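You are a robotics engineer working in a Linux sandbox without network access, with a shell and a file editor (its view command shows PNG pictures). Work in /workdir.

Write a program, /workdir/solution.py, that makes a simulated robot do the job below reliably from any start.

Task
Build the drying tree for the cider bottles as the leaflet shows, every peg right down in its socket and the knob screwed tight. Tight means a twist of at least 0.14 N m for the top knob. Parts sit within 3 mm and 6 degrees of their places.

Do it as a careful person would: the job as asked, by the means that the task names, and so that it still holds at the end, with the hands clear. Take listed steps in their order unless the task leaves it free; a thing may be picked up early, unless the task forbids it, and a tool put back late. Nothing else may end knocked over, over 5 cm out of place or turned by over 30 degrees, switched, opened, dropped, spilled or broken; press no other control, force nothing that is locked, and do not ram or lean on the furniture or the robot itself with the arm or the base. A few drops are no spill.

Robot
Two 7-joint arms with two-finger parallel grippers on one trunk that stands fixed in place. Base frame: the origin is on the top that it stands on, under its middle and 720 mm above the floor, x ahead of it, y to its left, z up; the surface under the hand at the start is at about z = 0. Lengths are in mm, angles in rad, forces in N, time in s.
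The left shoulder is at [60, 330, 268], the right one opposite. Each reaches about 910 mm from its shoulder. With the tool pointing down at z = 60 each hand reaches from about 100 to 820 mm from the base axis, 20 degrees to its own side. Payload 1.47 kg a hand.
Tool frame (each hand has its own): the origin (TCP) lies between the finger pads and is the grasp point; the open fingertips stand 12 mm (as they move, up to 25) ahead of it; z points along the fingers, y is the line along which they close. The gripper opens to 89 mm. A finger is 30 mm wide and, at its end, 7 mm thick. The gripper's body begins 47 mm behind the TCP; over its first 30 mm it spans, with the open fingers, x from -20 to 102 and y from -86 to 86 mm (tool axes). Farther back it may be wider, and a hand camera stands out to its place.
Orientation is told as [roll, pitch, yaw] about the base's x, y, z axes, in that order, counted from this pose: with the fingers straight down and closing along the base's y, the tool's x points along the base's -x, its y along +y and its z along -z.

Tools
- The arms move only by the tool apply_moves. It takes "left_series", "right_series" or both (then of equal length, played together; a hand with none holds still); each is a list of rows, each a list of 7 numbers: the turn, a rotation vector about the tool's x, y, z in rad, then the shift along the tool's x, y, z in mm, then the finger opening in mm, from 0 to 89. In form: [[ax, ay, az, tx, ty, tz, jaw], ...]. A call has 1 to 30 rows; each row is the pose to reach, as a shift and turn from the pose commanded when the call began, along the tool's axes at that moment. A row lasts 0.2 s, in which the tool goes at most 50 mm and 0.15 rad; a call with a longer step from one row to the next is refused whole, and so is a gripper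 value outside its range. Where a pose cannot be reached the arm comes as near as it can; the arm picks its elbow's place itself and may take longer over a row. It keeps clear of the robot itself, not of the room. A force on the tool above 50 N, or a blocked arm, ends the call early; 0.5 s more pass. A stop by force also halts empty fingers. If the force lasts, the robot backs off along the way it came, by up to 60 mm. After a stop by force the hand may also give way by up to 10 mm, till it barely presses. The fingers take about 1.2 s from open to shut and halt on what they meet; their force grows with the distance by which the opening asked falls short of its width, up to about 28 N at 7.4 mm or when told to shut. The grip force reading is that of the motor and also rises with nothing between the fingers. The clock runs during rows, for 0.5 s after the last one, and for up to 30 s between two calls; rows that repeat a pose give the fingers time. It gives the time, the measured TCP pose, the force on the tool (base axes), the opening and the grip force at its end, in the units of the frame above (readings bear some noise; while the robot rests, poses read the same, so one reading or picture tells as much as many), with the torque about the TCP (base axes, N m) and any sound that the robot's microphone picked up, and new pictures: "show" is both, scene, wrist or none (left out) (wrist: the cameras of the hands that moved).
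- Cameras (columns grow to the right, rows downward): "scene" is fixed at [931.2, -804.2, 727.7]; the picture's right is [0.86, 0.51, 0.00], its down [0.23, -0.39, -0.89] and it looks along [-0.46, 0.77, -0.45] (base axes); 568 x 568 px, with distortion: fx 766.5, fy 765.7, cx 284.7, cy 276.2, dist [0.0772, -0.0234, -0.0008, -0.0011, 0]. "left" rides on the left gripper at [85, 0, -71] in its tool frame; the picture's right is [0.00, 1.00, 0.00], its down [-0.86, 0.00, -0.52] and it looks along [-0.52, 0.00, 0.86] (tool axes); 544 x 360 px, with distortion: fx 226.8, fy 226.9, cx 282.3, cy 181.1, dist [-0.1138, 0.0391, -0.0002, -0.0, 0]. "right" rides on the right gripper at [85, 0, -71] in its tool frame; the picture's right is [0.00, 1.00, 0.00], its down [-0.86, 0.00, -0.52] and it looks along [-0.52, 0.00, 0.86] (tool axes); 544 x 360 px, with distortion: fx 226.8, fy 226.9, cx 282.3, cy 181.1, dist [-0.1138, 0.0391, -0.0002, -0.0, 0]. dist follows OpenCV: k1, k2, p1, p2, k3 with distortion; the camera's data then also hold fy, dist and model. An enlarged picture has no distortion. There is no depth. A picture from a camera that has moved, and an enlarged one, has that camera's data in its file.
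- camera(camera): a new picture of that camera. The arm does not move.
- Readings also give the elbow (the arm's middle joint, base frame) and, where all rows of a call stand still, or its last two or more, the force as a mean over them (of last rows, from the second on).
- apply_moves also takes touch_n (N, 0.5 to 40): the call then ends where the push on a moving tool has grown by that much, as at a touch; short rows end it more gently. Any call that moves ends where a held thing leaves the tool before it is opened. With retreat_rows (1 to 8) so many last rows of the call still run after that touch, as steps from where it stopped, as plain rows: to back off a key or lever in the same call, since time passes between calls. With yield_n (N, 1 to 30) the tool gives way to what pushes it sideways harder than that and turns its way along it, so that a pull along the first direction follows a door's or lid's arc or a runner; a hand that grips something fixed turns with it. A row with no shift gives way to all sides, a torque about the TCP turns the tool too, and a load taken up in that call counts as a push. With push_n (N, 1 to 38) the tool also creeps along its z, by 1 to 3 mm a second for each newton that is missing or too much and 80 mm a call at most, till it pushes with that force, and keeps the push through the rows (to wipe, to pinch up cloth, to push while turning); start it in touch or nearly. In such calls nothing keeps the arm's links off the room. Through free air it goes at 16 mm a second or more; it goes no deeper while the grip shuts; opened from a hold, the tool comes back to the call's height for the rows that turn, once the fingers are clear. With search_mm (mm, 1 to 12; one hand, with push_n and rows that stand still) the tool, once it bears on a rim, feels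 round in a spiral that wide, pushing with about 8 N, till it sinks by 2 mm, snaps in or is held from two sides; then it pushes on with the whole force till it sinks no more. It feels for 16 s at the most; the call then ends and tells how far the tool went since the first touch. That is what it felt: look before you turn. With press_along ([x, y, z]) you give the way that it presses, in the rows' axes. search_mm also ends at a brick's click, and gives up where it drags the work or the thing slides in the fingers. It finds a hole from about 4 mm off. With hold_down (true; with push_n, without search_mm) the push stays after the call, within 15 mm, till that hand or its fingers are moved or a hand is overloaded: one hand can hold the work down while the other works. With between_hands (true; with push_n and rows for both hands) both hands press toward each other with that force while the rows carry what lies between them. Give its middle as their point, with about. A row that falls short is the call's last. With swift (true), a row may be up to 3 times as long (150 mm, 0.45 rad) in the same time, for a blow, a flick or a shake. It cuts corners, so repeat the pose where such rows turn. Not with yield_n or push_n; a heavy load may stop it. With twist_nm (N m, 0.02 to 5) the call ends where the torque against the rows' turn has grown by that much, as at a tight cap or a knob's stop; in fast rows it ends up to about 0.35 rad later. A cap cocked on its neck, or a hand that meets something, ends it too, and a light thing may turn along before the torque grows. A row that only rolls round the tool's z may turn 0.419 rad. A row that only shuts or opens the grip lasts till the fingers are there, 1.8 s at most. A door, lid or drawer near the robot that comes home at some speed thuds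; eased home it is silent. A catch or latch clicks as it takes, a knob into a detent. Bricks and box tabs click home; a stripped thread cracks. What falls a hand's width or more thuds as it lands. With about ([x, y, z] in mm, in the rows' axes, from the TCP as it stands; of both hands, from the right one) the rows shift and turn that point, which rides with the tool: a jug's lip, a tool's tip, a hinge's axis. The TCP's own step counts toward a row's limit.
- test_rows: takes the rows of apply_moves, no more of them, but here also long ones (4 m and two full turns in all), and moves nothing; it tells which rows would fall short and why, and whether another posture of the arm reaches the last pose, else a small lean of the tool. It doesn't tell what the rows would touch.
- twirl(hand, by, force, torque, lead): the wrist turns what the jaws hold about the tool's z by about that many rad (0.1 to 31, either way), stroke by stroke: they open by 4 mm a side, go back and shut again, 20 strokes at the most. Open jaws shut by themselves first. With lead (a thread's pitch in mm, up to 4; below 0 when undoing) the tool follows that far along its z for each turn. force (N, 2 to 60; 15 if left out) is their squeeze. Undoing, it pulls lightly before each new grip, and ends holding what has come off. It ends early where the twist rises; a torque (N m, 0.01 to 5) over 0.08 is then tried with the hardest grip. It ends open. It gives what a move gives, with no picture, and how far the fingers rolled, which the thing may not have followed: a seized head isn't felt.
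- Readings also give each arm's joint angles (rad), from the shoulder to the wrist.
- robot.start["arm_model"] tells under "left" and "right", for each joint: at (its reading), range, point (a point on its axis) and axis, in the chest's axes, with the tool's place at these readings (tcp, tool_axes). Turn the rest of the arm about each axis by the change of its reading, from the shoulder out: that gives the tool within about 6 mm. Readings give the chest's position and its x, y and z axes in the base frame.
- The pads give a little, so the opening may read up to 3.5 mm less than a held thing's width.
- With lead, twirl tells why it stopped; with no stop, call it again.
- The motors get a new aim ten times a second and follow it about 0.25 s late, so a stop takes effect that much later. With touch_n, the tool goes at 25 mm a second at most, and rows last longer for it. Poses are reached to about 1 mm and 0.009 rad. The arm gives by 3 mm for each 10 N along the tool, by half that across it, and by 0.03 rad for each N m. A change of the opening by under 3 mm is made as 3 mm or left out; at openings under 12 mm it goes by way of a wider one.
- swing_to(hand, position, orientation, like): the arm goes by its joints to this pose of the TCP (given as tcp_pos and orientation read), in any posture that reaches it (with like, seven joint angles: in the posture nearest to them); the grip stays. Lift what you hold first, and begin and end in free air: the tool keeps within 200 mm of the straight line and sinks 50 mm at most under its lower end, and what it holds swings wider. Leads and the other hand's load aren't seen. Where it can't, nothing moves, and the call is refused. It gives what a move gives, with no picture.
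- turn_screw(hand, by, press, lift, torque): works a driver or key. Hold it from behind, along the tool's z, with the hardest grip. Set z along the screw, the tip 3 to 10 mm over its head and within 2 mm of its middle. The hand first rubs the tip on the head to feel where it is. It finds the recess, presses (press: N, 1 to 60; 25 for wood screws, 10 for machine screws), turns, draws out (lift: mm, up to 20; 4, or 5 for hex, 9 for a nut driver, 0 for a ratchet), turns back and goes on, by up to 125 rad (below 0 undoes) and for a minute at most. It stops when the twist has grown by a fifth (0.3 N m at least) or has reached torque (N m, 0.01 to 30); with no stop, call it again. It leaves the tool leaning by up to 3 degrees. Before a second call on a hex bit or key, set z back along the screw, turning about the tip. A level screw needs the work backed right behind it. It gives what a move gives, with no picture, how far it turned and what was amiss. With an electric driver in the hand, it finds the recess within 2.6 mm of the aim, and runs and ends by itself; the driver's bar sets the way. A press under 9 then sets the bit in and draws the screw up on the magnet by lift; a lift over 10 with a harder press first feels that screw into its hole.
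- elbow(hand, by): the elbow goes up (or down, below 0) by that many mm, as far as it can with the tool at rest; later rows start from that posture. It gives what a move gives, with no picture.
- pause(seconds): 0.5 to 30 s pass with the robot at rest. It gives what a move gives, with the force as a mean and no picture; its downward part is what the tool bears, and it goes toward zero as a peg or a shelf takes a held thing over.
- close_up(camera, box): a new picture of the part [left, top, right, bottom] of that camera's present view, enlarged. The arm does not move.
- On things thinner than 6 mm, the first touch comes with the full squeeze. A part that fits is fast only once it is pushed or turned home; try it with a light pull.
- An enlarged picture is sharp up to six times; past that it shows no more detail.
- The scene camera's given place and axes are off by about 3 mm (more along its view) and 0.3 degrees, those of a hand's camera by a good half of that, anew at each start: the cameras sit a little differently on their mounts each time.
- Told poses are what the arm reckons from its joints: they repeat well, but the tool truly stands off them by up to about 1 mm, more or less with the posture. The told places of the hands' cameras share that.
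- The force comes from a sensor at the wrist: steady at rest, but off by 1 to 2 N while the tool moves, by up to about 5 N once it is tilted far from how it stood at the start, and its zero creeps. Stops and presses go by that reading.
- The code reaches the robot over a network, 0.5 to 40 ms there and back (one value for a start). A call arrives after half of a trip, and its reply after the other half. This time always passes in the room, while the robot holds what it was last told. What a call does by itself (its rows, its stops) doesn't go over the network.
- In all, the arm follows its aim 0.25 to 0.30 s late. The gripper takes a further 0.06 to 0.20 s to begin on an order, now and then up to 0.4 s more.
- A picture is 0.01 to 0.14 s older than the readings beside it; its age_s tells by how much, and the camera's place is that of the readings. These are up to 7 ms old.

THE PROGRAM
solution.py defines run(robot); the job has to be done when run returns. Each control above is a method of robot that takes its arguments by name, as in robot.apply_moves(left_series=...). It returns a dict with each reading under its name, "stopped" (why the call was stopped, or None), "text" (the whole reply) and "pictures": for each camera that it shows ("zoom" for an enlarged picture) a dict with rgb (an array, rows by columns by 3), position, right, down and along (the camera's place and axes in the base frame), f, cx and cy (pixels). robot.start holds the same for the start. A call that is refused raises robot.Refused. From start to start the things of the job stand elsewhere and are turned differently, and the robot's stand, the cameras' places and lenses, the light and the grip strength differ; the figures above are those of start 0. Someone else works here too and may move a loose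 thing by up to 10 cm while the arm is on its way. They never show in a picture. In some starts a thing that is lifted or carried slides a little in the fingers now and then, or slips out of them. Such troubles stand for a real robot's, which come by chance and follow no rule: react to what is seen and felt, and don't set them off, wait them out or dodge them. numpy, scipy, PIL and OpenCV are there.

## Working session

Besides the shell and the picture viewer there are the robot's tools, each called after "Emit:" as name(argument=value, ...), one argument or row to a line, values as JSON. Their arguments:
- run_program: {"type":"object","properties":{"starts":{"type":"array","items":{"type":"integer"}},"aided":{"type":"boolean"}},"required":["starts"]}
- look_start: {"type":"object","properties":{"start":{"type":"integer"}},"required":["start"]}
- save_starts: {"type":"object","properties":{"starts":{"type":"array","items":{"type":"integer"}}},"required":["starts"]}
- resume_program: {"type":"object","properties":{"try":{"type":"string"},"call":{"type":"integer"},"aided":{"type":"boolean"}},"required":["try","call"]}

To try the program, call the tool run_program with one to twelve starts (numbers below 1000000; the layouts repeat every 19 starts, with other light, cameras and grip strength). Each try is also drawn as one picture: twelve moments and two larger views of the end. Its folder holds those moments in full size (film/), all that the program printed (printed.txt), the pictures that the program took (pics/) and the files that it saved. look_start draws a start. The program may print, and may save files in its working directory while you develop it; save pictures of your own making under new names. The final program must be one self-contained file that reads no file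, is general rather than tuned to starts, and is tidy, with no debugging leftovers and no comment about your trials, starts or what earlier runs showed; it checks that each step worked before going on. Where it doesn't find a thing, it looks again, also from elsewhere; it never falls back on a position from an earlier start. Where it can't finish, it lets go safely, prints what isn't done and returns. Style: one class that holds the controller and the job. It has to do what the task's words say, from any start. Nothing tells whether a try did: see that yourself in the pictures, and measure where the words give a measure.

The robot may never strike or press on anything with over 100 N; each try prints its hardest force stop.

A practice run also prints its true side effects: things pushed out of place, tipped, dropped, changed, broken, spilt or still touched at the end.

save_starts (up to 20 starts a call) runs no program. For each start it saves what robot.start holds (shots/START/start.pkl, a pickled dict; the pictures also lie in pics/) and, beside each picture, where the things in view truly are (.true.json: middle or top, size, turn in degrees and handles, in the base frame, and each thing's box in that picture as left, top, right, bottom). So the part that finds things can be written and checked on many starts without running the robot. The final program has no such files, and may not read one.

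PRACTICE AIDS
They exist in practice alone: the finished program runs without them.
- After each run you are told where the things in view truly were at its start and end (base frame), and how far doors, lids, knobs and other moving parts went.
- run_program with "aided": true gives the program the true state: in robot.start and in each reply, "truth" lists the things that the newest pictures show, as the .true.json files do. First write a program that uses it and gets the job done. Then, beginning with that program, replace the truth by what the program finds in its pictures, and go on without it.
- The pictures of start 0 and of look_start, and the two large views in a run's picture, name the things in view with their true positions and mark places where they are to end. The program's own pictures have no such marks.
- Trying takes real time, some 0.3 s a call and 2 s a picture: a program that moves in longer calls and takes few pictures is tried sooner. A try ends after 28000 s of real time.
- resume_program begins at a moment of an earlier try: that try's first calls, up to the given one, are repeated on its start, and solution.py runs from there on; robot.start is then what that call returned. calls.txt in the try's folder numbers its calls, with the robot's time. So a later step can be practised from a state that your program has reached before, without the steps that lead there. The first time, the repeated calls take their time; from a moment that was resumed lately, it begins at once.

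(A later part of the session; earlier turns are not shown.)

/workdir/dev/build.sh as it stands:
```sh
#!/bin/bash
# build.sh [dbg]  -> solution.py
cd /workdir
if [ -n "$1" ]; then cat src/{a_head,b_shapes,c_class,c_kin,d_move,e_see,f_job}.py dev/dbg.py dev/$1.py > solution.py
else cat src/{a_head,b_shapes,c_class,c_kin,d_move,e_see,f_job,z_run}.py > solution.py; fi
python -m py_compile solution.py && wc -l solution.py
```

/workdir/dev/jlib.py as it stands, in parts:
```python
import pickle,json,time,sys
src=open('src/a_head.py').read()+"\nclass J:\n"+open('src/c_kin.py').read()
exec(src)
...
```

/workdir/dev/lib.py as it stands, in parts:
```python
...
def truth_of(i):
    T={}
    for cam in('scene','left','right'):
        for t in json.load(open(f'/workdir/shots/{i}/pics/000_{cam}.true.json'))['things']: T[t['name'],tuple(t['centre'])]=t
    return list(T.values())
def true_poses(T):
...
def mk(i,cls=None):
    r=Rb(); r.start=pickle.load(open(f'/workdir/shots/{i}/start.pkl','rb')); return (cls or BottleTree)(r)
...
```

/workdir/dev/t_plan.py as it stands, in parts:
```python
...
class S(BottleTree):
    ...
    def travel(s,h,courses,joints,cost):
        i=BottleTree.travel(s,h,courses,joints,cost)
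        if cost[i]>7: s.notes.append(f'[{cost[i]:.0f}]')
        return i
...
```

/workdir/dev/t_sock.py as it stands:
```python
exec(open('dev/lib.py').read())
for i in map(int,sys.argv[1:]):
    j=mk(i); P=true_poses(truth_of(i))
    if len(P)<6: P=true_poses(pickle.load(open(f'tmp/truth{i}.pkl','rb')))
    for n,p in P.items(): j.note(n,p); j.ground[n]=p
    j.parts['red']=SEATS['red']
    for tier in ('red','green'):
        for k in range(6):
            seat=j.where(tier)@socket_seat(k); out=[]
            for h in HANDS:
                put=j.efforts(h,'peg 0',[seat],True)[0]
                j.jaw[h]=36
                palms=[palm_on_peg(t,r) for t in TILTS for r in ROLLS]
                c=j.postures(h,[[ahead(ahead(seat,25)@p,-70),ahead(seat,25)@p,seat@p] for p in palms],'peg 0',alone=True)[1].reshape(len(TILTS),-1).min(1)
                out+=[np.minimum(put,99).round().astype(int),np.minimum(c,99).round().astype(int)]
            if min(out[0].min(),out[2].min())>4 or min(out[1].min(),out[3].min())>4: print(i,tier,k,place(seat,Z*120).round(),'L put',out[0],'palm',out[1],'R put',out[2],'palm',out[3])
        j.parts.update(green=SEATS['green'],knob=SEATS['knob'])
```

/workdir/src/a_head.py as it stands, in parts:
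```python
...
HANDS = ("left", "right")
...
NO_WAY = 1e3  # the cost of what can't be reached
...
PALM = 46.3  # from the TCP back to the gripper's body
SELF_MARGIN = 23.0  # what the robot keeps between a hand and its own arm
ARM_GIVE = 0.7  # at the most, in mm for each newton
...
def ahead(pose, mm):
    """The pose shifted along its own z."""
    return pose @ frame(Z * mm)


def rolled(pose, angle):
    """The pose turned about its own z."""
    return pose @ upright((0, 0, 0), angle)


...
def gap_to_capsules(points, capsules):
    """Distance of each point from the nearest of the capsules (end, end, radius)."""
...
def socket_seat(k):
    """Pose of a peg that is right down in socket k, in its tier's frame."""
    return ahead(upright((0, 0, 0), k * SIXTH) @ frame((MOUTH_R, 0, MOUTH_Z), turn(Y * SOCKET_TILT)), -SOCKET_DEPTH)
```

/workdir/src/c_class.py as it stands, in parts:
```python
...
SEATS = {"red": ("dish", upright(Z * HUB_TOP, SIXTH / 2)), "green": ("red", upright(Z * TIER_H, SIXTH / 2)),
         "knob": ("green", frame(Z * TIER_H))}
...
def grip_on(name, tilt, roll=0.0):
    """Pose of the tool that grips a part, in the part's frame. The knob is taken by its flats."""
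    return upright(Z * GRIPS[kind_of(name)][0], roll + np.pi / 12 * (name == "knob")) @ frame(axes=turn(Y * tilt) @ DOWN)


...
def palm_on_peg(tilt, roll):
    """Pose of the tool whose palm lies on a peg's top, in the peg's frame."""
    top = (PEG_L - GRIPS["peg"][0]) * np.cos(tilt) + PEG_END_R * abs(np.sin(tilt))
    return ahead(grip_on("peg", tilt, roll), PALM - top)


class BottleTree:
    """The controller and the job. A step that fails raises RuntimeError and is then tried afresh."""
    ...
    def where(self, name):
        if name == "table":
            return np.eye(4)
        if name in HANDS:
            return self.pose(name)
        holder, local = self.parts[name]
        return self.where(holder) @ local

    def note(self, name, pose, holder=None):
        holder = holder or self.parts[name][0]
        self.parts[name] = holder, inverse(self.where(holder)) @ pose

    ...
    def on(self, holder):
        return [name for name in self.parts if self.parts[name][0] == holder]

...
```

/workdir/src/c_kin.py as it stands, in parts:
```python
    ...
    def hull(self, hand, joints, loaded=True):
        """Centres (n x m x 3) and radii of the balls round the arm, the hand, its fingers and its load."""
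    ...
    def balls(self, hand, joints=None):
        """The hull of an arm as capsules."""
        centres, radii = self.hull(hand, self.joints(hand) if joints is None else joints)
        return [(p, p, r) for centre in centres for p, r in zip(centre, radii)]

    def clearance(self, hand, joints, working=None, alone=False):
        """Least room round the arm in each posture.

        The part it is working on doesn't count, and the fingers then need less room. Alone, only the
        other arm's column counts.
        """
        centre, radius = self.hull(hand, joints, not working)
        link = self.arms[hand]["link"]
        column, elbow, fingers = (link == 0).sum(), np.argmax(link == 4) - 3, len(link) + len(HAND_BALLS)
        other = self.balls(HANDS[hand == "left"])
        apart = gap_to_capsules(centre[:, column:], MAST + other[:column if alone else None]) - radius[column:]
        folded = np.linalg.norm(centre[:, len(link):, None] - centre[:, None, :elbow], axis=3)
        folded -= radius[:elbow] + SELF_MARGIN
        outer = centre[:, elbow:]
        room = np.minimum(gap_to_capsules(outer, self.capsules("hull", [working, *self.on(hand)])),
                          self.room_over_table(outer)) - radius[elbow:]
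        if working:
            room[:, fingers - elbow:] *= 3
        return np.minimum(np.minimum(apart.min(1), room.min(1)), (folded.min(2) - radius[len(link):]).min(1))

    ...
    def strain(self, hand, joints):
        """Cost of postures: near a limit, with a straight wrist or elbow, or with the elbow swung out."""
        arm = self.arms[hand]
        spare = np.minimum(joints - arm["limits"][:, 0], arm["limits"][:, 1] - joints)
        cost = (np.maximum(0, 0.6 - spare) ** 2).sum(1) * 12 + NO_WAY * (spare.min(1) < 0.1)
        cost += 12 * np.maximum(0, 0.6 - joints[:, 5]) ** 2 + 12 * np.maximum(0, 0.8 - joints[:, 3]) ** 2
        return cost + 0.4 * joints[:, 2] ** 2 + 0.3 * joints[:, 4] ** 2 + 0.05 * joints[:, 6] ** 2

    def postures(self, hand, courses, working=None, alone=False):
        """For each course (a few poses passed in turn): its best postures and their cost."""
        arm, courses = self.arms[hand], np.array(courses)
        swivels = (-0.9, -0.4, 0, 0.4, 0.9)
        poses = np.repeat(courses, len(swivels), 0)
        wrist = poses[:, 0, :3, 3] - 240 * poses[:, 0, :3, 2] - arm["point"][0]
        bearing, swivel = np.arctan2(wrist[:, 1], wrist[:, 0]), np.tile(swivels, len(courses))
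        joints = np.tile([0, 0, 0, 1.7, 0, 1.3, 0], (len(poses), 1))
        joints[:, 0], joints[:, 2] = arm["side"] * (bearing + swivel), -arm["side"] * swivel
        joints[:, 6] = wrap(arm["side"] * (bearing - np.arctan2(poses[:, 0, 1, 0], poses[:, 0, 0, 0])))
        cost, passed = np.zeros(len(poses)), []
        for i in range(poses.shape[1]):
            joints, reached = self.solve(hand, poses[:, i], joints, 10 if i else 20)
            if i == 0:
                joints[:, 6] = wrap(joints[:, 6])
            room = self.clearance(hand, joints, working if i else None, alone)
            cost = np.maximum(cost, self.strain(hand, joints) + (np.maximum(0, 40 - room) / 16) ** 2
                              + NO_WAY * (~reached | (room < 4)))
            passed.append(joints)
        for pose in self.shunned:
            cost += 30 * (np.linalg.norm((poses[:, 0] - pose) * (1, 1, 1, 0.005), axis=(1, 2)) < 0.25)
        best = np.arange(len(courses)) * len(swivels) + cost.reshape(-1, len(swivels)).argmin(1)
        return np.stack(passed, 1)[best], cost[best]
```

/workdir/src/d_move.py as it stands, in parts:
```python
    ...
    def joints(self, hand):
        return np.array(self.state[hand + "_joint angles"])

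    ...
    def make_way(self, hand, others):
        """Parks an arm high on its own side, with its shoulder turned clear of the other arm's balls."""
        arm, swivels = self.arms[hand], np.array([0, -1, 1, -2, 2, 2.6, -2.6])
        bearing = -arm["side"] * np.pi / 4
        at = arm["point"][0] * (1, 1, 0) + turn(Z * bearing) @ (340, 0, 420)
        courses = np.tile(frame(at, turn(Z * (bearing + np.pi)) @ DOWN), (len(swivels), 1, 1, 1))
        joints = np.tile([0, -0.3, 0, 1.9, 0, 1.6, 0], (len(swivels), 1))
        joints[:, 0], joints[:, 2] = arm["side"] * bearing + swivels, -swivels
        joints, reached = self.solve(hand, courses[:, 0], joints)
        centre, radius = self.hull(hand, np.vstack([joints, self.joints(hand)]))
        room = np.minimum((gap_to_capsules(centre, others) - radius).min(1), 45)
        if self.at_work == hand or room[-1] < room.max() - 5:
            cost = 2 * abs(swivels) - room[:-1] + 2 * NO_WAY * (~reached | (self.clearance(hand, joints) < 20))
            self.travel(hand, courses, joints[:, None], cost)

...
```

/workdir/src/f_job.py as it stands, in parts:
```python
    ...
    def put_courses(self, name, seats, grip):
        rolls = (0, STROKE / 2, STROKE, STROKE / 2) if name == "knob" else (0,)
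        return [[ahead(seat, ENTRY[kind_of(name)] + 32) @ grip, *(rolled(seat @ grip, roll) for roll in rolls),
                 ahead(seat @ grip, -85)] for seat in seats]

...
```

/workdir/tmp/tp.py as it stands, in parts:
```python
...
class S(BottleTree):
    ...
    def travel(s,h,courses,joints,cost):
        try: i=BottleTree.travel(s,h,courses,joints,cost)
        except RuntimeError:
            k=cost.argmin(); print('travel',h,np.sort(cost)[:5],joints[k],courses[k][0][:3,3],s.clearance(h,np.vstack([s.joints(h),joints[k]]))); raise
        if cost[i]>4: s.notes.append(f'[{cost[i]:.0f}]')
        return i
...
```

```bash
cd /workdir && cat dev/x2.py dev/t_self.py; sed -n '110,140p' runs/013_start13/log.txt | cut -c1-250; ls runs/016_start13; head -c 1500 runs/016_start13/log.txt
```

```text
import re
def run(robot):
    j = D(robot); rng = np.random.default_rng(1); out = []
    for n in j.missing: pass
    for h in HANDS:
        o = HANDS[h == 'left']; sg = 1 if h == 'left' else -1
        j.at_work = o; j.make_way(o, j.balls(h)); j.set_jaw(h, 30)
        for yaw in np.arange(4) * np.pi / 2:
            P = frame((380, 150 * sg, 330), turn(Z * yaw) @ DOWN); j.ground['dish'] = frame((380, 150 * sg, 0))
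            q, c = j.postures(h, [[P]]); j.swing(h, P, q[0, 0]); P = j.pose(h)
            for k in range(36):
                tgt = [(100, 330 * sg), (100, 330 * sg), (0, 0), (60, -330 * sg)][k % 4] + rng.normal(size=2) * (20, 60)
                G = frame((*tgt, rng.uniform(90, 300)), turn([*rng.normal(size=2) * .4, 0]) @ turn(Z * (yaw + rng.uniform(-.8, .8))) @ DOWN)
                st = inverse(P) @ G; sh, sp = st[:3, 3], Rotation.from_matrix(st[:3, :3]).as_rotvec()
                S = np.arange(1, 31) / 30; rows = [[*(min(1, 2 * s) * sp).tolist(), *(s * sh).tolist(), 30] for s in S]
                t = robot.test_rows(**{h + '_series': rows})['text']
                m = re.search(r'\(row (\d+): ([^;]*); short by ([\d.]+)', t)
                q = j.joints(h)[None]; Q = []
                for r in rows: q, ok = j.solve(h, (P @ frame(r[3:6], turn(r[:3])))[None], q, 6); Q.append(q[0])
                out.append(dict(h=h, Q=np.array(Q), text=t, m=m and m.groups(), other=j.joints(o), step=np.linalg.norm(sh) / 30))
    pickle.dump(out, open('tr.pkl', 'wb'))
exec(open('/workdir/dev/lib.py').read())
j=mk(13); out=pickle.load(open('runs/016_start13/tr.pkl','rb')); import collections
print(collections.Counter(o['m'][1] if o['m'] else None for o in out))
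R=[]
for o in out:
    if not o['m'] or 'body' not in o['m'][1]: continue
    h=o['h']; j.jaw[h]=30; k=int(o['m'][0])-1; f=k-float(o['m'][2])/o['step']; a=int(np.floor(f)); q=o['Q'][a]+(f-a)*(o['Q'][min(a+1,29)]-o['Q'][a])
    c,r=j.hull(h,q); c=c[0]; link=j.arms[h]['link']; column,elbow=(link==0).sum(),np.argmax(link==4)-3
    oh=HANDS[h=='left']; other=j.balls(oh,o['other'])
    F=np.linalg.norm(c[len(link):,None]-c[None,:elbow],axis=2)-r[:elbow]-r[len(link):,None]; i1,i2=np.unravel_index(F.argmin(),F.shape)
    M=gap_to_capsules(c[column:],MAST)-r[column:]; O=gap_to_capsules(c[column:],other)-r[column:]
    w=np.argmin([F.min(),M.min(),O.min()]); R.append((['fold','mast','other'][w],round(min(F.min(),M.min(),O.min())),[(i1,i2),M.argmin()+column-len(link),O.argmin()+column-len(link)][w]))
for w in('fold','mast','other'): print(w,' '.join(f"{r[1]}:{tuple(map(int,r[2])) if w=='fold' else r[2]}".replace(' ','') for r in sorted((r for r in R if r[0]==w),key=lambda r:r[1])))
def fold(h,q):
    c,r=j.hull(h,q); c=c[0]; link=j.arms[h]['link']; elbow=np.argmax(link==4)-3
    F=np.linalg.norm(c[len(link):,None]-c[None,:elbow],axis=2)-r[:elbow]-r[len(link):,None]; i1,i2=np.unravel_index(F.argmin(),F.shape)
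    m=j.links(h,q)[0,1]; d=(c[len(link)+i1]-j.arms[h]['point'][0]); ax=m[:3,:3]@j.arms[h]['axis'][1]*j.arms[h]['side']
    return round(F.min()),int(i1),int(i2),round(np.degrees(wrap(np.arctan2(d[1],d[0])-np.arctan2(ax[1],ax[0])))*j.arms[h]['side']),round(d[2])
j.jaw['left']=24; print(fold('left',np.array([-0.805,-0.86,0.052,2.951,0.302,1.681,-0.548])))
L=[]
for o in out:
    if not o['m'] or 'body' not in o['m'][1]: continue
    h=o['h']; j.jaw[h]=30; k=int(o['m'][0])-1; f=k-float(o['m'][2])/o['step']; a=int(np.floor(f)); q=o['Q'][a]+(f-a)*(o['Q'][min(a+1,29)]-o['Q'][a])
    r=fold(h,q)
    if r[0]<40: L.append((r[3],r[4],r[0],r[1],h[0]))
print(' '.join('%d,%d:%d(%d%s)'%l for l in sorted(L)))
  80 113.2 swing l  [244.9, 545.7, 332.8] [-0.192, -0.251, -2.929] F [0.4, 0.9, 0.0] w 11.9 21.9 
  81 114.2 swing l  [145.6, 516.8, 343.7] [-0.063, -0.147, -2.686] F [0.2, 0.6, 0.0] w 11.9 22.1 
  82 115.6 swing l  [148.7, 353.3, 209.3] [0.566, -0.398, -2.958] F [-0.3, 0.5, 1.2] w 11.9 21.9 
  travel left cost 3.9 posture off 0.01
  83 116.5 apply l  [149.0, 354.5, 209.3] [0.564, -0.398, -2.957] F [-0.4, 0.5, 1.2] w 11.9 22.1 
  84 load peg 5 True shares [0.81 0.83] slid [-0.38  0.8   0.06] [ 0.04  0.01 -0.16] err [ 0.73 -0.19  0.94] yaw  tilt 34.7/35
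  84 measure red True share 0.85 [257.05 289.87  50.02] yaw 90.1 moved [ 0.01 -0.58  0.27] err [-0.82 -1.31 -0.48] yaw 0.1 tilt 0.2/0
  85 118.0 apply l  [161.0, 346.1, 187.6] [0.564, -0.388, -2.956] F [-0.5, 0.6, 1.2] w 11.9 22.3 
  86 load peg 5 True shares [0.81 0.87] slid [0.01 0.36 0.08] [ 0.02  0.21 -0.08] err [ 0.33 -0.7   1.56] yaw  tilt 35.2/36
  86 measure red True share 0.84 [257.04 289.66  49.88] yaw 90.0 moved [-0.01 -0.21 -0.14] err [-0.88 -1.58 -0.62] yaw 0.0 tilt 0.2/0
  87 119.4 apply l  [162.1, 345.1, 187.5] [0.564, -0.396, -2.957] F [-0.6, 0.6, 1.0] w 11.9 21.5 
87 t=119.4 insert left peg 5 12
87 t=119.4 lower left peg 5 12
  88 124.2 apply l {'touch_n': 12} [179.7, 335.7, 158.3] [0.564, -0.398, -2.956] F [-1.2, 0.6, 2.6] w 11.9 22.1 ['stopped in row 21 (left hand): TOUCH']
  short 0.7
  short 0.7
  89 125.5 apply l  [178.7, 335.6, 157.2] [0.564, -0.396, -2.957] F [-0.4, 0.5, 1.2] w 24.5 0.1 
89 t=125.5 press_home left peg 5 -0.8028906255245438 0.6603980596496903
  90 126.5 apply l  [158.7, 325.9, 158.7] [0.564, -0.405, -2.956] F [-0.3, 0.5, 1.1] w 24.5 0.1 
90 FAIL in press_home: the left hand did not get through (out of reach)
90 FAIL in put_peg: the left hand did not get through (out of reach)
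  91 127.2 apply l  [158.9, 326.1, 158.9] [0.564, -0.406, -2.957] F [-0.4, 0.4, 1.2] w 24.5 0.0 
91 t=127.2 find
91 t=127.2 put_peg red
91 t=127.2 fetch left peg 0 0.0
  92 135.5 apply l  [158.9, 326.1, 158.8] [0.564, -0.406, -2.957] F [-0.2, 0.5, 1.3] w 36.4 0.1 
  93 137.2 swing l  [299.8, 477.1, 377.0] [0.595, 0.578, -2.499] F [-0.9, -1.0, -0.5] w 36.4 0.1 
  94 138.6 swing l  [305.9, 511.0, 539.3] [0.814, 0.644, -2.016] F [-0.7, -0.8, -0.6] w 36.4 0.0 
  95 140.2 swing l  [203.4, 589.4, 196.1] [0.0, -0.003, -2.164] F [0.0, 0.3, 0.1] w 36.4 0.0 
  travel left cost 2.3 posture off 0.03
  96 141.1 apply l  [205.0, 588.2, 197.5] [-0.007, 0.004, -2.156] F [0.0, 0.3, 0.1] w 36.4 0.1 
calls.txt
film
film.png
log.txt
pics
printed.txt
solution.py
tr.pkl
  1 3.4 swing r  [300.1, -570.3, 420.0] [-0.001, 0.003, 2.351] F [0.0, 0.2, 0.2] w 88.9 0.1 
  travel right cost -45.0 posture off 0.03
  2 5.1 apply l  [68.7, 730.1, 303.3] [0.0, 0.0, 0.0] F [-0.1, 0.0, 0.0] w 30.1 0.1 
  3 10.4 swing l  [380.0, 149.7, 329.5] [0.003, -0.003, 0.003] F [0.3, 0.1, -0.1] w 30.1 0.1 
  4 14.4 swing l  [380.4, 150.0, 329.7] [-0.004, -0.003, 1.571] F [0.0, 0.1, 0.0] w 30.1 0.1 
  5 18.5 swing l  [379.9, 150.0, 329.4] [-0.002, 0.0, -3.14] F [0.4, 0.0, 0.0] w 30.1 0.0 
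  6 22.6 swing l  [379.7, 150.0, 329.5] [0.0, 0.0, -1.571] F [-0.1, 0.1, 0.1] w 30.1 0.1 
  7 27.1 swing l  [300.3, 570.8, 419.8] [-0.002, 0.002, -2.358] F [0.2, 0.0, 0.1] w 30.1 0.0 
  travel left cost -45.0 posture off 0.03
  8 28.9 apply r  [300.5, -570.2, 419.6] [-0.001, 0.002, 2.354] F [0.0, 0.4, 0.5] w 30.1 0.0 
  9 32.4 swing r  [380.0, -149.4, 329.6] [0.0, 0.0, 0.002] F [0.3, -0.2, 0.4] w 30.1 0.1 
  10 39.8 swing r  [380.0, -150.3, 329.8] [-0.002, 0.002, 1.574] F [0.2, 0.0, 0.3] w 30.1 0.0 
  11 43.9 swing r  [380.1, -149.8, 329.5] [0.0, 0.002, -3.138] F [0.3, -0.1, 0.5] w 30.1 0.1 
  12 48.1 swing r  [380.0, -150.0, 329.4] [0.0, 0.002, -1.573] F [0.1, 0.3, 0.7] w 30.1 0.1 
```

```bash
cd /workdir && OMP_NUM_THREADS=1 python dev/t_self.py | cut -c1-1200
```

```text
Counter({"the arm would meet the robot's body": 182, 'the arm would meet the other arm': 68, None: 29, 'joint 2, 4 at its end (1 is at the shoulder)': 3, 'the arm is stretched': 2, 'joint 4 at its end (1 is at the shoulder)': 1, 'joint 2 at its end (1 is at the shoulder)': 1, 'joint 4, 7 at its end (1 is at the shoulder)': 1, 'joint 2, 7 at its end (1 is at the shoulder)': 1})
fold -6:(13,6) -6:(4,6) -5:(4,6) -4:(9,6) 1:(4,5) 2:(4,6) 3:(14,6) 4:(9,4) 4:(4,4) 5:(12,6) 5:(13,4) 6:(4,6) 6:(9,4) 6:(13,5) 7:(4,6) 8:(4,5) 8:(13,4) 9:(1,5) 9:(13,4) 9:(9,5) 10:(14,5) 10:(12,5) 10:(13,4) 10:(1,5) 11:(4,6) 11:(4,6) 11:(12,5) 11:(4,6) 11:(9,4) 12:(4,5) 12:(4,5) 12:(15,5) 12:(9,4) 12:(4,5) 12:(13,4) 12:(13,5) 12:(13,4) 12:(9,5) 12:(10,5) 13:(14,5) 13:(3,5) 13:(13,5) 13:(6,5) 13:(13,5) 13:(4,5) 13:(9,6) 14:(4,5) 14:(9,5) 14:(4,5) 14:(14,5) 14:(4,5) 14:(13,4) 15:(9,5) 15:(9,6) 15:(4,5) 15:(6,4) 15:(10,5) 15:(6,5) 16:(15,5) 16:(13,5) 16:(4,5) 16:(13,5) 16:(13,6) 16:(9,5) 17:(4,5) 17:(13,5) 17:(13,5) 17:(6,4) 17:(6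,5) 17:(9,3) 18:(12,5) 18:(13,5) 18:(4,5) 18:(13,5) 18:(11,5) 19:(4,5) 19:(9,5) 19:(11,3) 19:(13,5) 19:(11,4) 19:(9,4) 20:(13,6) 20:(9,5) 20:(6,5) 20:(13,4) 20:(3,5) 20:(11,3) 21:(12,5) 21:(15,5) 21:(3,5) 21:(6,5) 21:(15,3) 21:(11,5) 21:(11,3) 22:(13,4) 22:(6,5) 22:(1,5) 22:(11,2) 22:(12,5) 23:(12,4) 23:(11,5) 23:(9,5) 23:(9,5) 23:(12,4) 23:(16,5) 23:(15,3) 23:(15,5) 24:(6,5) 24:(6,5) 24:(1,5) 24:(9,5) 24:(9,5) 25:(12,5) 25:(6,5) 25:(15,5) 25:(11,4) 25:(9,5) 26:(12,5) 26:(16,5) 26:(1,6) 28:(12,5) 28:(6,5) 28:(11,3) 30:(1,5) 30:(16,5) 30:(16,5) 31:(6,5) 32:(12,
mast -42:-2 -34:12 -32:-2 -26:-1 -24:15 -23:-1 -21:-1 -20:13 -20:4 -19:4 -19:9 -18:8 -18:-2 -17:9 -17:13 -16:4 -16:11 -15:15 -14:1 -14:8 -13:13 -13:3 -13:12 -12:11 -12:4 -12:11 -12:12 -11:11 -10:13 -10:12 -10:4 -10:6 -10:9 -9:13 -9:9 -8:16 -8:6 -7:16 -7:3 -6:4 -6:4 -6:8 -5:12 -4:11 -3:15 2:15
other -3:8 29:3 64:8 67:7
(23, 11, 3, -47, -123)
-141,40:18(4l) -140,-15:26(12r) -138,18:17(4l) -135,22:25(9r) -133,-3:18(12l) -130,-46:12(13r) -130,1:28(12l) -129,-46:8(13l) -128,45:10(14l) -127,2:23(9l) -126,-44:23(12l) -125,-119:28(11r) -125,20:24(9r) -124,18:24(9r) -122,-46:4(9l) -120,-57:12(9l) -120,-12:25(12l) -118,67:24(6l) -117,33:30(16r) -115,-24:13(13r) -114,4:23(15r) -113,-53:12(13r) -113,17:30(16r) -112,-84:21(11r) -110,-18:23(11l) -110,8:32(12r) -110,44:12(10r) -109,-64:23(12r) -109,35:24(6l) -108,0:25(15r) -108,8:23(9r) -107,-41:17(6l) -107,42:10(1r) -106,-28:19(9r) -106,5:21(11r) -105,-23:19(13r) -105,8:26(16r) -105,24:18(13l) -105,31:25(6l) -105,49:13(4r) -102,-113:23(15r) -102,9:20(9l) -101,4:22(1l) -101,23:16(13r) -101,38:15(4r) -101,70:13(6l) -100,-10:19(9l) -100,4:21(15r) -100,5:18(13l) -100,6:16(4l) -100,15:17(6r) -100,30:23(16r) -100,33:15(10r) -99,49:12(4l) -98,9:18(11l) -98,21:9(9r) -98,25:19(4l) -98,39:22(12r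) -97,-88:19(11l) -97,-4:22(6l) -97,21:14(9l) -97,26:13(3l) -96,-52:19(11r) -96,-29:10(13r) -96,-10:28(6l) -95,-47:15(6r) -94,-146:22(11l) -93,-44:25(11r) -93,70:20(3r) -92,10:14(4r) -91,-114:20(11r) -91,-60:14(13r) -91,-3:14(4l) -91,2:12(4r) -91,23:16(9r) -91,36:12(13r) -90,-16:21(6r) -90,0:20(6l) -9
```

```bash
cd /workdir && cat > dev/t_sock2.py <<'EOF'
exec(open('dev/lib.py').read())
SELF_MARGIN=0
i=13
j=mk(i); P=true_poses(truth_of(i))
if len(P)<6: P=true_poses(pickle.load(open(f'tmp/truth{i}.pkl','rb')))
for n,p in P.items(): j.note(n,p); j.ground[n]=p
j.parts['red']=SEATS['red']
seat=j.where('red')@socket_seat(3); R=np.arange(24)*np.pi/12
def fold(h,q):
    c,r=j.hull(h,q); link=j.arms[h]['link']; elbow=np.argmax(link==4)-3
    return (np.linalg.norm(c[:,len(link):,None]-c[:,None,:elbow],axis=3)-r[:elbow]-r[len(link):,None]).min((1,2))
for h in HANDS:
  for t in (-0.6,-0.8,-1.0,0.6,0.8,1.0):
    out=[]
    for mode in('put','palm'):
        j.jaw[h]=36 if mode=='put' else 24
        if mode=='put': C=j.put_courses('peg 0',[rolled(seat,r) for r in R],grip_on('peg',t))
        else: C=[[ahead(ahead(seat,25)@p,-70),ahead(seat,25)@p,seat@p] for p in [palm_on_peg(t,r) for r in R]]
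        q,c=j.postures(h,C,'peg 0',alone=True)
        F=np.array([fold(h,q[:,k]) for k in range(3)]).T
        if h=='right':
            col=j.balls('left')[:6]; F=np.array([(lambda c,r:(gap_to_capsules(c,col)-r).min(1))(*j.hull(h,q[:,k])) for k in range(3)]).T
        ok=np.where(c<NO_WAY)[0]
        if len(ok): k=ok[F[ok].min(1).argmax()]; out.append(f'{mode} roll {k} fold {F[k].round()} cost {c[k]:.1f} z {C[k][0][:3,2]}')
    print(h,t,*out)
EOF
OMP_NUM_THREADS=1 python dev/t_sock2.py
```

```text
left -0.6 put roll 4 fold [19. 29. 58.] cost 3.2 z [-0.03 -0.54 -0.84]
left -0.8 put roll 3 fold [21. 47. 76.] cost 2.4 z [-0.27 -0.43 -0.86] palm roll 3 fold [44. 26. 33.] cost 3.2 z [-0.27 -0.43 -0.86]
left -1.0 put roll 3 fold [20. 46. 78.] cost 2.1 z [-0.45 -0.43 -0.78] palm roll 3 fold [35. 18. 28.] cost 3.5 z [-0.45 -0.43 -0.78]
left 0.6
left 0.8
left 1.0 put roll 16 fold [17. 16. 78.] cost 3.7 z [-0.39 -0.61 -0.68]
right -0.6
right -0.8 put roll 0 fold [ 9. 31. 54.] cost 4.3 z [-0.16  0.09 -0.98]
right -1.0 put roll 23 fold [ 4. 34. 56.] cost 5.2 z [-0.2   0.37 -0.91]
right 0.6
right 0.8
right 1.0 put roll 12 fold [ 8.  6. 55.] cost 4.8 z [-0.33  0.19 -0.93]
```

```bash
cd /workdir && python - <<'EOF'
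def sub(f, a, b, n=1):
    s = open(f).read(); assert s.count(a) >= 1, (f, a); open(f, 'w').write(s.replace(a, b, n))
sub('src/a_head.py', 'SELF_MARGIN = 23.0  # what the robot keeps between a hand and its own arm', 'SELF_MARGIN = 13.0  # the least that the robot keeps between a hand and an arm')
sub('src/c_kin.py', '''        other = self.balls(HANDS[hand == "left"])
''', '''        other = [(a, b, r + SELF_MARGIN) for a, b, r in self.balls(HANDS[hand == "left"])]
''')
sub('src/c_kin.py', '''            cost = np.maximum(cost, self.strain(hand, joints) + (np.maximum(0, 40 - room) / 16) ** 2
                              + NO_WAY * (~reached | (room < 4)))
''', '''            cramped = (np.maximum(0, 45 - room) / 20) ** 2 + (np.clip(18 - room, 0, 18) / 4) ** 2
            cost = np.maximum(cost, self.strain(hand, joints) + cramped + NO_WAY * (~reached | (room < 4)))
''')
EOF
export OMP_NUM_THREADS=1; python dev/t_sock.py 13 0; (python dev/t_plan.py 13 0 1 3 4 5 6 7 > tmp/plan_a.txt 2>&1 &); timeout 500 python dev/t_plan.py 9 11 12 16 17 8 14 > tmp/plan_b.txt 2>&1; sleep 50; cat tmp/plan_?.txt | cut -c1-300
```

```text
13 red 3 [172. 340. 170.] L put [99 99 99 18 99 15] palm [99 99 99 99 99  9] R put [99 99 99 99 99 99] palm [99 99 99 99 99 99]
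13 green 3 [158. 291. 285.] L put [99  5 99  8 16  9] palm [99 99 99  7 99 15] R put [99  5 99  8 15  9] palm [99 99 99  6 99 15]
13 59s 390 91 Rred L6/-0.8 [13] [13] p-0.8 R5 L7 L2 L11 L0 Lgreen Lknob L8/-0.3 [10] p-0.6 L9 L3 L10 L4 L1 [9] [9] [9] [9] [9] [9]
Setback: the right arm finds no free way
Setback: the right arm finds no free way
0 58s 413 114 Rred R7/-0.6 R9/-0.6 R6/-0.6 p-0.6 L11/-0.3 p-0.3 L0 L10 Lgreen Lknob L8/-0.3 p-0.3 L3 L4 L5 L1 L2 [9] [9] [9] [9] [9] [9]
1 58s 432 121 Lred L0 p-0.3 R3 L6 L9 L10 L1 Lgreen Lknob/0.3 Lknob R4 R5 L7 L11 L2 L8 [9] [9] [9] [9] [9] [9]
3 60s 423 112 Lred R1 [12] L9 R2 L6 L8 L7 Lgreen Lknob/0.3 Lknob R5/0.3 p0.3 R0 L10 R4 L11 R3 [9] [9] [9] [9] [9] [9]
4 57s 409 110 Lred R5/0.3 p0.3 L10 R1 L8 L4 L11 Lgreen Lknob L2/0.3 p0.3 L7 L0 R3 L6 L9 [9] [9] [9] [9] [9] [9]
5 60s 427 116 Lred L10/0.3 p0.3 L6 L0 R5 L7 L8 Lgreen Lknob/0.3 Lknob L2 R4 L9 L1 L11 L3 [9] [9] [9] [9] [9] [9]
6 59s 406 107 Lred L11 R3 L7 L6 L8 L10 Lgreen Lknob R4 L0 R5 L9 L1 L2 [9] [9] [9] [9] [9] [9]
9 62s 414 103 Lred R4 L1 L2 L9 L11 L8 Lgreen Lknob/0.3 Lknob L10 R5 L6 L7 L3 L0 [9] [9] [9] [9] [9] [9]
11 56s 402 103 Lred R4 L11 L2 L1 L8 L6 Lgreen Lknob L7 R5 L9 L0 L10 L3 [9] [9] [9] [9] [9] [9]
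12 56s 410 111 Lred R4 L2 L6 L1 R5 L0 Lgreen Lknob L10/0.3 p0.3 L9 R3 L11 L7 L8 [9] [9] [9] [9] [9] [9]
16 57s 409 110 Lred R2 L9 R5 L1 L6 L11 Lgreen Lknob R3 L10 R4 L7 L8 L0 [9] [9] [9] [9] [9] [9]
17 58s 419 120 Lred L1/0.3 R5 L6 L9 L2 L7 Lgreen Lknob L10/0.3 R4 L11 L0 L8 L3 [9] [9] [9] [9] [9] [9]
8 58s 408 109 Lred R4 L11 L7 L8 L1 L2 Lgreen Lknob R3 L0 R5 L9 L6 L10 [9] [9] [9] [9] [9] [9]
14 61s 430 119 Lred R5 L11 R3 L9 R2 L10 Lgreen Lknob/0.3 Lknob L6/0.3 p0.3 L0 R1 L8 R4 L7 [9] [9] [9] [9] [9] [9]
```

```bash
cd /workdir && cat > /tmp/p.py <<'EOF'
s=open('dev/t_plan.py').read()
s=s.replace('''        i=BottleTree.travel(s,h,courses,joints,cost)
''','''        try: i=BottleTree.travel(s,h,courses,joints,cost)
        except RuntimeError:
            k=cost.argmin(); o=HANDS[h=='left']; print('travel',s.notes,h,np.sort(cost)[:3],joints[k,0],courses[k][0][:3,3],s.clearance(h,np.vstack([s.joints(h),joints[k]])),s.joints(o),s.postures(h,courses,(s.on(h)+[None])[0],alone=True)[1].min()); raise
''').replace("if cost[i]>7:","if cost[i]>10:")
open('dev/t_plan.py','w').write(s)
EOF
python /tmp/p.py; OMP_NUM_THREADS=1 python dev/t_plan.py 0 | cut -c1-400
```

```text
travel ['Rred', 'R7/-0.6'] right [1024.41 1025.76 1026.09] [ 1.39  0.4  -0.    1.58 -0.01  1.16  1.56] [169.46 242.61 207.22] [ 46.03   0.42 -19.     4.14] [ 0.11 -0.55 -0.59  1.88 -0.3   1.72  0.33] 1.4450090078433002
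Setback: the right arm finds no free way
travel ['Rred', 'R7/-0.6', 'R9/-0.6'] right [1024.41 1025.76 1026.09] [ 1.39  0.4  -0.    1.58 -0.01  1.16  1.56] [169.46 242.61 207.22] [ 46.03   0.42 -19.     4.14] [ 0.11 -0.55 -0.59  1.88 -0.3   1.72  0.33] 1.4450090078433
Setback: the right arm finds no free way
0 64s 413 114 Rred R7/-0.6 R9/-0.6 R6/-0.6 p-0.6 L11/-0.3 p-0.3 L0 L10 Lgreen Lknob L8/-0.3 p-0.3 L3 L4 L5 L1 L2
```

```bash
cd /workdir && python - <<'EOF'
def sub(f, a, b, n=1):
    s = open(f).read(); assert s.count(a) >= 1, (f, a); open(f, 'w').write(s.replace(a, b, n))
sub('src/d_move.py', '''        room = np.minimum((gap_to_capsules(centre, others) - radius).min(1), 45)
''', '''        room = np.minimum((gap_to_capsules(centre, others) - radius)[:, (arm["link"] == 0).sum():].min(1), 55)
''')
EOF
OMP_NUM_THREADS=1 python dev/t_plan.py 0 | cut -c1-400 &  OMP_NUM_THREADS=1 python dev/t_plan.py 13 | cut -c1-400; wait
```

```text
0 62s 408 109 Rred R7/-0.6 p-0.6 L11/-0.3 p-0.3 L1 L4 L3 L6 Lgreen Lknob L8/-0.3 p-0.3 L9 L5 L10 L2 L0
13 62s 390 91 Rred L6/-0.8 [13] [13] p-0.8 R5 L7 L2 L11 L0 Lgreen Lknob L8/-0.3 p-0.6 L9 L3 L10 L4 L1
```

```bash
cd /workdir && dev/build.sh full
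```

```text
1341 solution.py
```

Emit:
run_program(
  starts=[19,32,20,22,23,24],
  aided=true,
)

```text
start 19: the program ran to its end; ended at 819 s after 421 calls; force stops 0; side effects: none; picture: runs/022_start19/film.png
truly, at the start (base frame, mm): drip dish middle [292.0, 221.0, 35.0], turned 170.0 degrees; red tier middle [390.0, -150.0, 68.0], turned 82.0 degrees; green tier middle [291.0, 669.0, 63.0], turned -170.0 degrees; bottle peg middle [239.0, -95.0, 66.0], turned 77.0 degrees; bottle peg middle [251.0, -45.0, 66.0], turned 77.0 degrees; bottle peg middle [263.0, 6.0, 66.0], turned 77.0 degrees; bottle peg middle [188.0, -83.0, 66.0], turned 77.0 degrees; bottle peg middle [200.0, -33.0, 66.0], turned 77.0 degrees; bottle peg middle [212.0, 18.0, 66.0], turned 77.0 degrees; bottle peg middle [313.0, 405.0, 66.0], turned 87.0 degrees; bottle peg middle [316.0, 457.0, 66.0], turned 87.0 degrees; bottle peg middle [318.0, 509.0, 66.0], turned 87.0 degrees; bottle peg middle [261.0, 408.0, 66.0], turned 87.0 degrees; bottle peg middle [264.0, 460.0, 66.0], turned 87.0 degrees; bottle peg middle [267.0, 512.0, 66.0], turned 87.0 degrees; top knob middle [440.0, 601.0, 18.0], turned 54.0 degrees
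truly, at the end (base frame, mm): drip dish middle [292.0, 221.0, 35.0], turned 170.0 degrees; red tier middle [292.0, 221.0, 118.0], turned 109.0 degrees; green tier middle [292.0, 221.0, 228.0], turned 79.0 degrees; bottle peg middle [303.0, 286.0, 235.0], turned 175.0 degrees; bottle peg middle [355.0, 209.0, 121.0], turned 79.0 degrees; bottle peg middle [314.0, 160.0, 121.0], turned 74.0 degrees; bottle peg middle [229.0, 199.0, 235.0], turned 36.0 degrees; bottle peg middle [354.0, 242.0, 235.0], turned 134.0 degrees; bottle peg middle [334.0, 270.0, 121.0], turned 165.0 degrees; bottle peg middle [250.0, 172.0, 121.0], turned -42.0 degrees; bottle peg middle [341.0, 178.0, 235.0], turned 48.0 degrees; bottle peg middle [244.0, 263.0, 236.0], turned 74.0 degrees; bottle peg middle [228.0, 233.0, 121.0], turned -155.0 degrees; bottle peg middle [271.0, 282.0, 121.0], turned 145.0 degrees; bottle peg middle [279.0, 156.0, 235.0], turned -12.0 degrees; top knob middle [292.0, 221.0, 298.0], turned 49.0 degrees
Setback: the left arm was stopped (stopped (left hand): the arm was blocked (upper arm on something outside); the commanded pose is now the measured one)
Setback: the left arm was stopped (stopped (left hand): the arm was blocked (upper arm on something outside); the commanded pose is now the measured one)
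Setback: the left arm was stopped (stopped (left hand): the arm was blocked (upper arm on something outside); the commanded pose is now the measured one)
Setback: the peg 3 is not where it was
calls 421 t 819.3 cpu 74

start 32: the program ran to its end; ended at 129 s after 68 calls; force stops 0; side effects: none; picture: runs/022_start32/film.png
truly, at the start (base frame, mm): drip dish middle [258.0, 290.0, 35.0], turned -90.0 degrees; red tier middle [464.0, 33.0, 68.0], turned 18.0 degrees; green tier middle [483.0, 465.0, 63.0], turned 91.0 degrees; bottle peg middle [258.0, -56.0, 66.0], turned 106.0 degrees; bottle peg middle [244.0, -6.0, 66.0], turned 106.0 degrees; bottle peg middle [230.0, 44.0, 66.0], turned 106.0 degrees; bottle peg middle [208.0, -70.0, 66.0], turned 106.0 degrees; bottle peg middle [194.0, -20.0, 66.0], turned 106.0 degrees; bottle peg middle [180.0, 30.0, 66.0], turned 106.0 degrees; bottle peg middle [249.0, 483.0, 66.0], turned 86.0 degrees; bottle peg middle [253.0, 535.0, 66.0], turned 86.0 degrees; bottle peg middle [256.0, 587.0, 66.0], turned 86.0 degrees; bottle peg middle [197.0, 486.0, 66.0], turned 86.0 degrees; bottle peg middle [201.0, 538.0, 66.0], turned 86.0 degrees; bottle peg middle [204.0, 590.0, 66.0], turned 86.0 degrees; top knob middle [465.0, 569.0, 18.0], turned 101.0 degrees
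truly, at the end (base frame, mm): drip dish middle [258.0, 290.0, 35.0], turned -90.0 degrees; red tier middle [258.0, 290.0, 118.0], turned 33.0 degrees; green tier middle [483.0, 465.0, 63.0], turned 91.0 degrees; bottle peg middle [258.0, -56.0, 66.0], turned 106.0 degrees; bottle peg middle [244.0, -6.0, 66.0], turned 106.0 degrees; bottle peg middle [230.0, 44.0, 66.0], turned 106.0 degrees; bottle peg middle [208.0, -70.0, 66.0], turned 106.0 degrees; bottle peg middle [194.0, -20.0, 66.0], turned 106.0 degrees; bottle peg middle [180.0, 30.0, 66.0], turned 106.0 degrees; bottle peg middle [249.0, 483.0, 66.0], turned 86.0 degrees; bottle peg middle [253.0, 535.0, 66.0], turned 86.0 degrees; bottle peg middle [256.0, 587.0, 66.0], turned 86.0 degrees; bottle peg middle [197.0, 486.0, 66.0], turned 86.0 degrees; bottle peg middle [201.0, 538.0, 66.0], turned 86.0 degrees; bottle peg middle [204.0, 590.0, 66.0], turned 86.0 degrees; top knob middle [465.0, 569.0, 18.0], turned 101.0 degrees
Setback: the peg 5 or its place is out of reach
Setback: the peg 5 or its place is out of reach
Setback: the peg 5 or its place is out of reach
Setback: the peg 5 or its place is out of reach
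Setback: the peg 5 or its place is out of reach
Setback: the peg 5 or its place is out of reach
Setback: the peg 5 or its place is out of reach
Setback: the peg 5 or its place is out of reach
Not done: the red tier's pegs, the green tier, the knob, the green tier's pegs, centring the tiers, parking the hands
calls 68 t 129.0 cpu 51

start 20: the program ran to its end; ended at 872 s after 447 calls; force stops 0; side effects: none; picture: runs/022_start20/film.png
truly, at the start (base frame, mm): drip dish middle [344.0, 94.0, 35.0], turned -132.0 degrees; red tier middle [270.0, -194.0, 68.0], turned -68.0 degrees; green tier middle [581.0, 35.0, 63.0], turned -130.0 degrees; bottle peg middle [91.0, -146.0, 66.0], turned 32.0 degrees; bottle peg middle [135.0, -118.0, 66.0], turned 32.0 degrees; bottle peg middle [179.0, -90.0, 66.0], turned 32.0 degrees; bottle peg middle [63.0, -102.0, 66.0], turned 32.0 degrees; bottle peg middle [107.0, -74.0, 66.0], turned 32.0 degrees; bottle peg middle [151.0, -46.0, 66.0], turned 32.0 degrees; bottle peg middle [510.0, 213.0, 66.0], turned 68.0 degrees; bottle peg middle [529.0, 261.0, 66.0], turned 68.0 degrees; bottle peg middle [549.0, 309.0, 66.0], turned 68.0 degrees; bottle peg middle [462.0, 232.0, 66.0], turned 68.0 degrees; bottle peg middle [481.0, 280.0, 66.0], turned 68.0 degrees; bottle peg middle [501.0, 328.0, 66.0], turned 68.0 degrees; top knob middle [778.0, 249.0, 18.0], turned 18.0 degrees
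truly, at the end (base frame, mm): drip dish middle [344.0, 94.0, 35.0], turned -132.0 degrees; red tier middle [344.0, 94.0, 118.0], turned -12.0 degrees; green tier middle [344.0, 94.0, 228.0], turned -160.0 degrees; bottle peg middle [324.0, 155.0, 121.0], turned 108.0 degrees; bottle peg middle [364.0, 33.0, 121.0], turned 43.0 degrees; bottle peg middle [394.0, 52.0, 235.0], turned -2.0 degrees; bottle peg middle [332.0, 29.0, 235.0], turned 41.0 degrees; bottle peg middle [293.0, 137.0, 235.0], turned 105.0 degrees; bottle peg middle [281.0, 108.0, 121.0], turned 78.0 degrees; bottle peg middle [301.0, 46.0, 121.0], turned -16.0 degrees; bottle peg middle [387.0, 142.0, 121.0], turned 84.0 degrees; bottle peg middle [355.0, 159.0, 235.0], turned 82.0 degrees; bottle peg middle [407.0, 81.0, 121.0], turned 103.0 degrees; bottle peg middle [405.0, 116.0, 236.0], turned 55.0 degrees; bottle peg middle [283.0, 72.0, 236.0], turned -19.0 degrees; top knob middle [344.0, 94.0, 298.0], turned -41.0 degrees
calls 447 t 872.4 cpu 79

start 22: the program ran to its end; ended at 849 s after 435 calls; force stops 0; side effects: none; picture: runs/022_start22/film.png
truly, at the start (base frame, mm): drip dish middle [428.0, 40.0, 35.0], turned 134.0 degrees; red tier middle [188.0, -134.0, 68.0], turned 1.0 degrees; green tier middle [638.0, 126.0, 63.0], turned -71.0 degrees; bottle peg middle [127.0, 4.0, 66.0], turned 43.0 degrees; bottle peg middle [166.0, 40.0, 66.0], turned 43.0 degrees; bottle peg middle [204.0, 75.0, 66.0], turned 43.0 degrees; bottle peg middle [92.0, 43.0, 66.0], turned 43.0 degrees; bottle peg middle [130.0, 78.0, 66.0], turned 43.0 degrees; bottle peg middle [169.0, 113.0, 66.0], turned 43.0 degrees; bottle peg middle [552.0, 291.0, 66.0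], turned 12.0 degrees; bottle peg middle [603.0, 302.0, 66.0], turned 12.0 degrees; bottle peg middle [654.0, 313.0, 66.0], turned 12.0 degrees; bottle peg middle [541.0, 342.0, 66.0], turned 12.0 degrees; bottle peg middle [592.0, 353.0, 66.0], turned 12.0 degrees; bottle peg middle [643.0, 364.0, 66.0], turned 12.0 degrees; top knob middle [760.0, 229.0, 18.0], turned 32.0 degrees
truly, at the end (base frame, mm): drip dish middle [428.0, 40.0, 35.0], turned 134.0 degrees; red tier middle [428.0, 40.0, 118.0], turned 74.0 degrees; green tier middle [428.0, 39.0, 228.0], turned -76.0 degrees; bottle peg middle [365.0, 24.0, 121.0], turned -21.0 degrees; bottle peg middle [383.0, 86.0, 121.0], turned 44.0 degrees; bottle peg middle [445.0, -25.0, 235.0], turned -5.0 degrees; bottle peg middle [472.0, -7.0, 121.0], turned 43.0 degrees; bottle peg middle [365.0, 58.0, 235.0], turned 42.0 degrees; bottle peg middle [491.0, 20.0, 235.0], turned 43.0 degrees; bottle peg middle [474.0, 84.0, 236.0], turned -21.0 degrees; bottle peg middle [491.0, 55.0, 121.0], turned 14.0 degrees; bottle peg middle [448.0, 102.0, 121.0], turned 9.0 degrees; bottle peg middle [381.0, -6.0, 236.0], turned -47.0 degrees; bottle peg middle [412.0, 103.0, 235.0], turned 14.0 degrees; bottle peg middle [410.0, -22.0, 121.0], turned -16.0 degrees; top knob middle [428.0, 39.0, 298.0], turned 15.0 degrees
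calls 435 t 849.4 cpu 79

start 23: the program ran to its end; ended at 886 s after 451 calls; force stops 0; side effects: none; picture: runs/022_start23/film.png
truly, at the start (base frame, mm): drip dish middle [411.0, 157.0, 35.0], turned -50.0 degrees; red tier middle [284.0, -91.0, 68.0], turned 155.0 degrees; green tier middle [690.0, 427.0, 63.0], turned -21.0 degrees; bottle peg middle [119.0, 25.0, 66.0], turned 14.0 degrees; bottle peg middle [170.0, 37.0, 66.0], turned 14.0 degrees; bottle peg middle [220.0, 49.0, 66.0], turned 14.0 degrees; bottle peg middle [107.0, 75.0, 66.0], turned 14.0 degrees; bottle peg middle [158.0, 88.0, 66.0], turned 14.0 degrees; bottle peg middle [208.0, 100.0, 66.0], turned 14.0 degrees; bottle peg middle [476.0, 421.0, 66.0], turned 48.0 degrees; bottle peg middle [511.0, 460.0, 66.0], turned 48.0 degrees; bottle peg middle [546.0, 498.0, 66.0], turned 48.0 degrees; bottle peg middle [438.0, 456.0, 66.0], turned 48.0 degrees; bottle peg middle [473.0, 495.0, 66.0], turned 48.0 degrees; bottle peg middle [508.0, 533.0, 66.0], turned 48.0 degrees; top knob middle [663.0, 287.0, 18.0], turned 27.0 degrees
truly, at the end (base frame, mm): drip dish middle [411.0, 157.0, 35.0], turned -50.0 degrees; red tier middle [411.0, 157.0, 118.0], turned -170.0 degrees; green tier middle [411.0, 156.0, 228.0], turned -79.0 degrees; bottle peg middle [453.0, 108.0, 121.0], turned -14.0 degrees; bottle peg middle [474.0, 169.0, 121.0], turned 46.0 degrees; bottle peg middle [399.0, 221.0, 235.0], turned 51.0 degrees; bottle peg middle [349.0, 179.0, 235.0], turned 38.0 degrees; bottle peg middle [347.0, 146.0, 121.0], turned 45.0 degrees; bottle peg middle [369.0, 207.0, 121.0], turned -14.0 degrees; bottle peg middle [461.0, 199.0,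 235.0], turned 40.0 degrees; bottle peg middle [433.0, 218.0, 121.0], turned 35.0 degrees; bottle peg middle [389.0, 95.0, 121.0], turned -19.0 degrees; bottle peg middle [472.0, 134.0, 235.0], turned 93.0 degrees; bottle peg middle [361.0, 114.0, 236.0], turned -51.0 degrees; bottle peg middle [423.0, 92.0, 235.0], turned -14.0 degrees; top knob middle [411.0, 156.0, 298.0], turned -49.0 degrees
calls 451 t 886.5 cpu 80

start 24: the program ran to its end; ended at 838 s after 430 calls; force stops 0; side effects: none; picture: runs/022_start24/film.png
truly, at the start (base frame, mm): drip dish middle [416.0, 66.0, 35.0], turned -126.0 degrees; red tier middle [329.0, -200.0, 68.0], turned 38.0 degrees; green tier middle [639.0, 185.0, 63.0], turned 175.0 degrees; bottle peg middle [158.0, -134.0, 66.0], turned 57.0 degrees; bottle peg middle [186.0, -90.0, 66.0], turned 57.0 degrees; bottle peg middle [215.0, -47.0, 66.0], turned 57.0 degrees; bottle peg middle [114.0, -105.0, 66.0], turned 57.0 degrees; bottle peg middle [143.0, -62.0, 66.0], turned 57.0 degrees; bottle peg middle [171.0, -18.0, 66.0], turned 57.0 degrees; bottle peg middle [520.0, 319.0, 66.0], turned 26.0 degrees; bottle peg middle [567.0, 341.0, 66.0], turned 26.0 degrees; bottle peg middle [614.0, 364.0, 66.0], turned 26.0 degrees; bottle peg middle [497.0, 365.0, 66.0], turned 26.0 degrees; bottle peg middle [544.0, 388.0, 66.0], turned 26.0 degrees; bottle peg middle [591.0, 411.0, 66.0], turned 26.0 degrees; top knob middle [767.0, 287.0, 18.0], turned -37.0 degrees
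truly, at the end (base frame, mm): drip dish middle [416.0, 66.0, 35.0], turned -126.0 degrees; red tier middle [416.0, 66.0, 118.0], turned -10.0 degrees; green tier middle [416.0, 66.0, 228.0], turned 140.0 degrees; bottle peg middle [394.0, 126.0, 121.0], turned 145.0 degrees; bottle peg middle [457.0, 115.0, 121.0], turned 115.0 degrees; bottle peg middle [215.0, -47.0, 66.0], turned 57.0 degrees; bottle peg middle [114.0, -105.0, 66.0], turned 57.0 degrees; bottle peg middle [374.0, 15.0, 120.0], turned 51.0 degrees; bottle peg middle [438.0, 5.0, 121.0], turned -35.0 degrees; bottle peg middle [578.0, 100.0, 20.0], turned -56.0 degrees; bottle peg middle [352.0, 77.0, 121.0], turned -75.0 degrees; bottle peg middle [479.0, 55.0, 121.0], turned -30.0 degrees; bottle peg middle [404.0, 2.0, 236.0], turned -12.0 degrees; bottle peg middle [544.0, 388.0, 66.0], turned 26.0 degrees; bottle peg middle [590.0, 411.0, 66.0], turned 26.0 degrees; top knob middle [416.0, 66.0, 298.0], turned -70.0 degrees
Setback: the red does not go into its place
Setback: the peg 0 is not right down in its socket
Setback: the peg 0 is not right down in its socket
Setback: the peg 0 is not right down in its socket
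Setback: the peg 0 is not right down in its socket
Setback: the peg 0 is not right down in its socket
Setback: the peg 0 is not right down in its socket
Setback: the peg 0 is not right down in its socket
Setback: the peg 0 is not right down in its socket
Not done: the green tier's pegs, centring the tiers, parking the hands
calls 430 t 837.8 cpu 78
```

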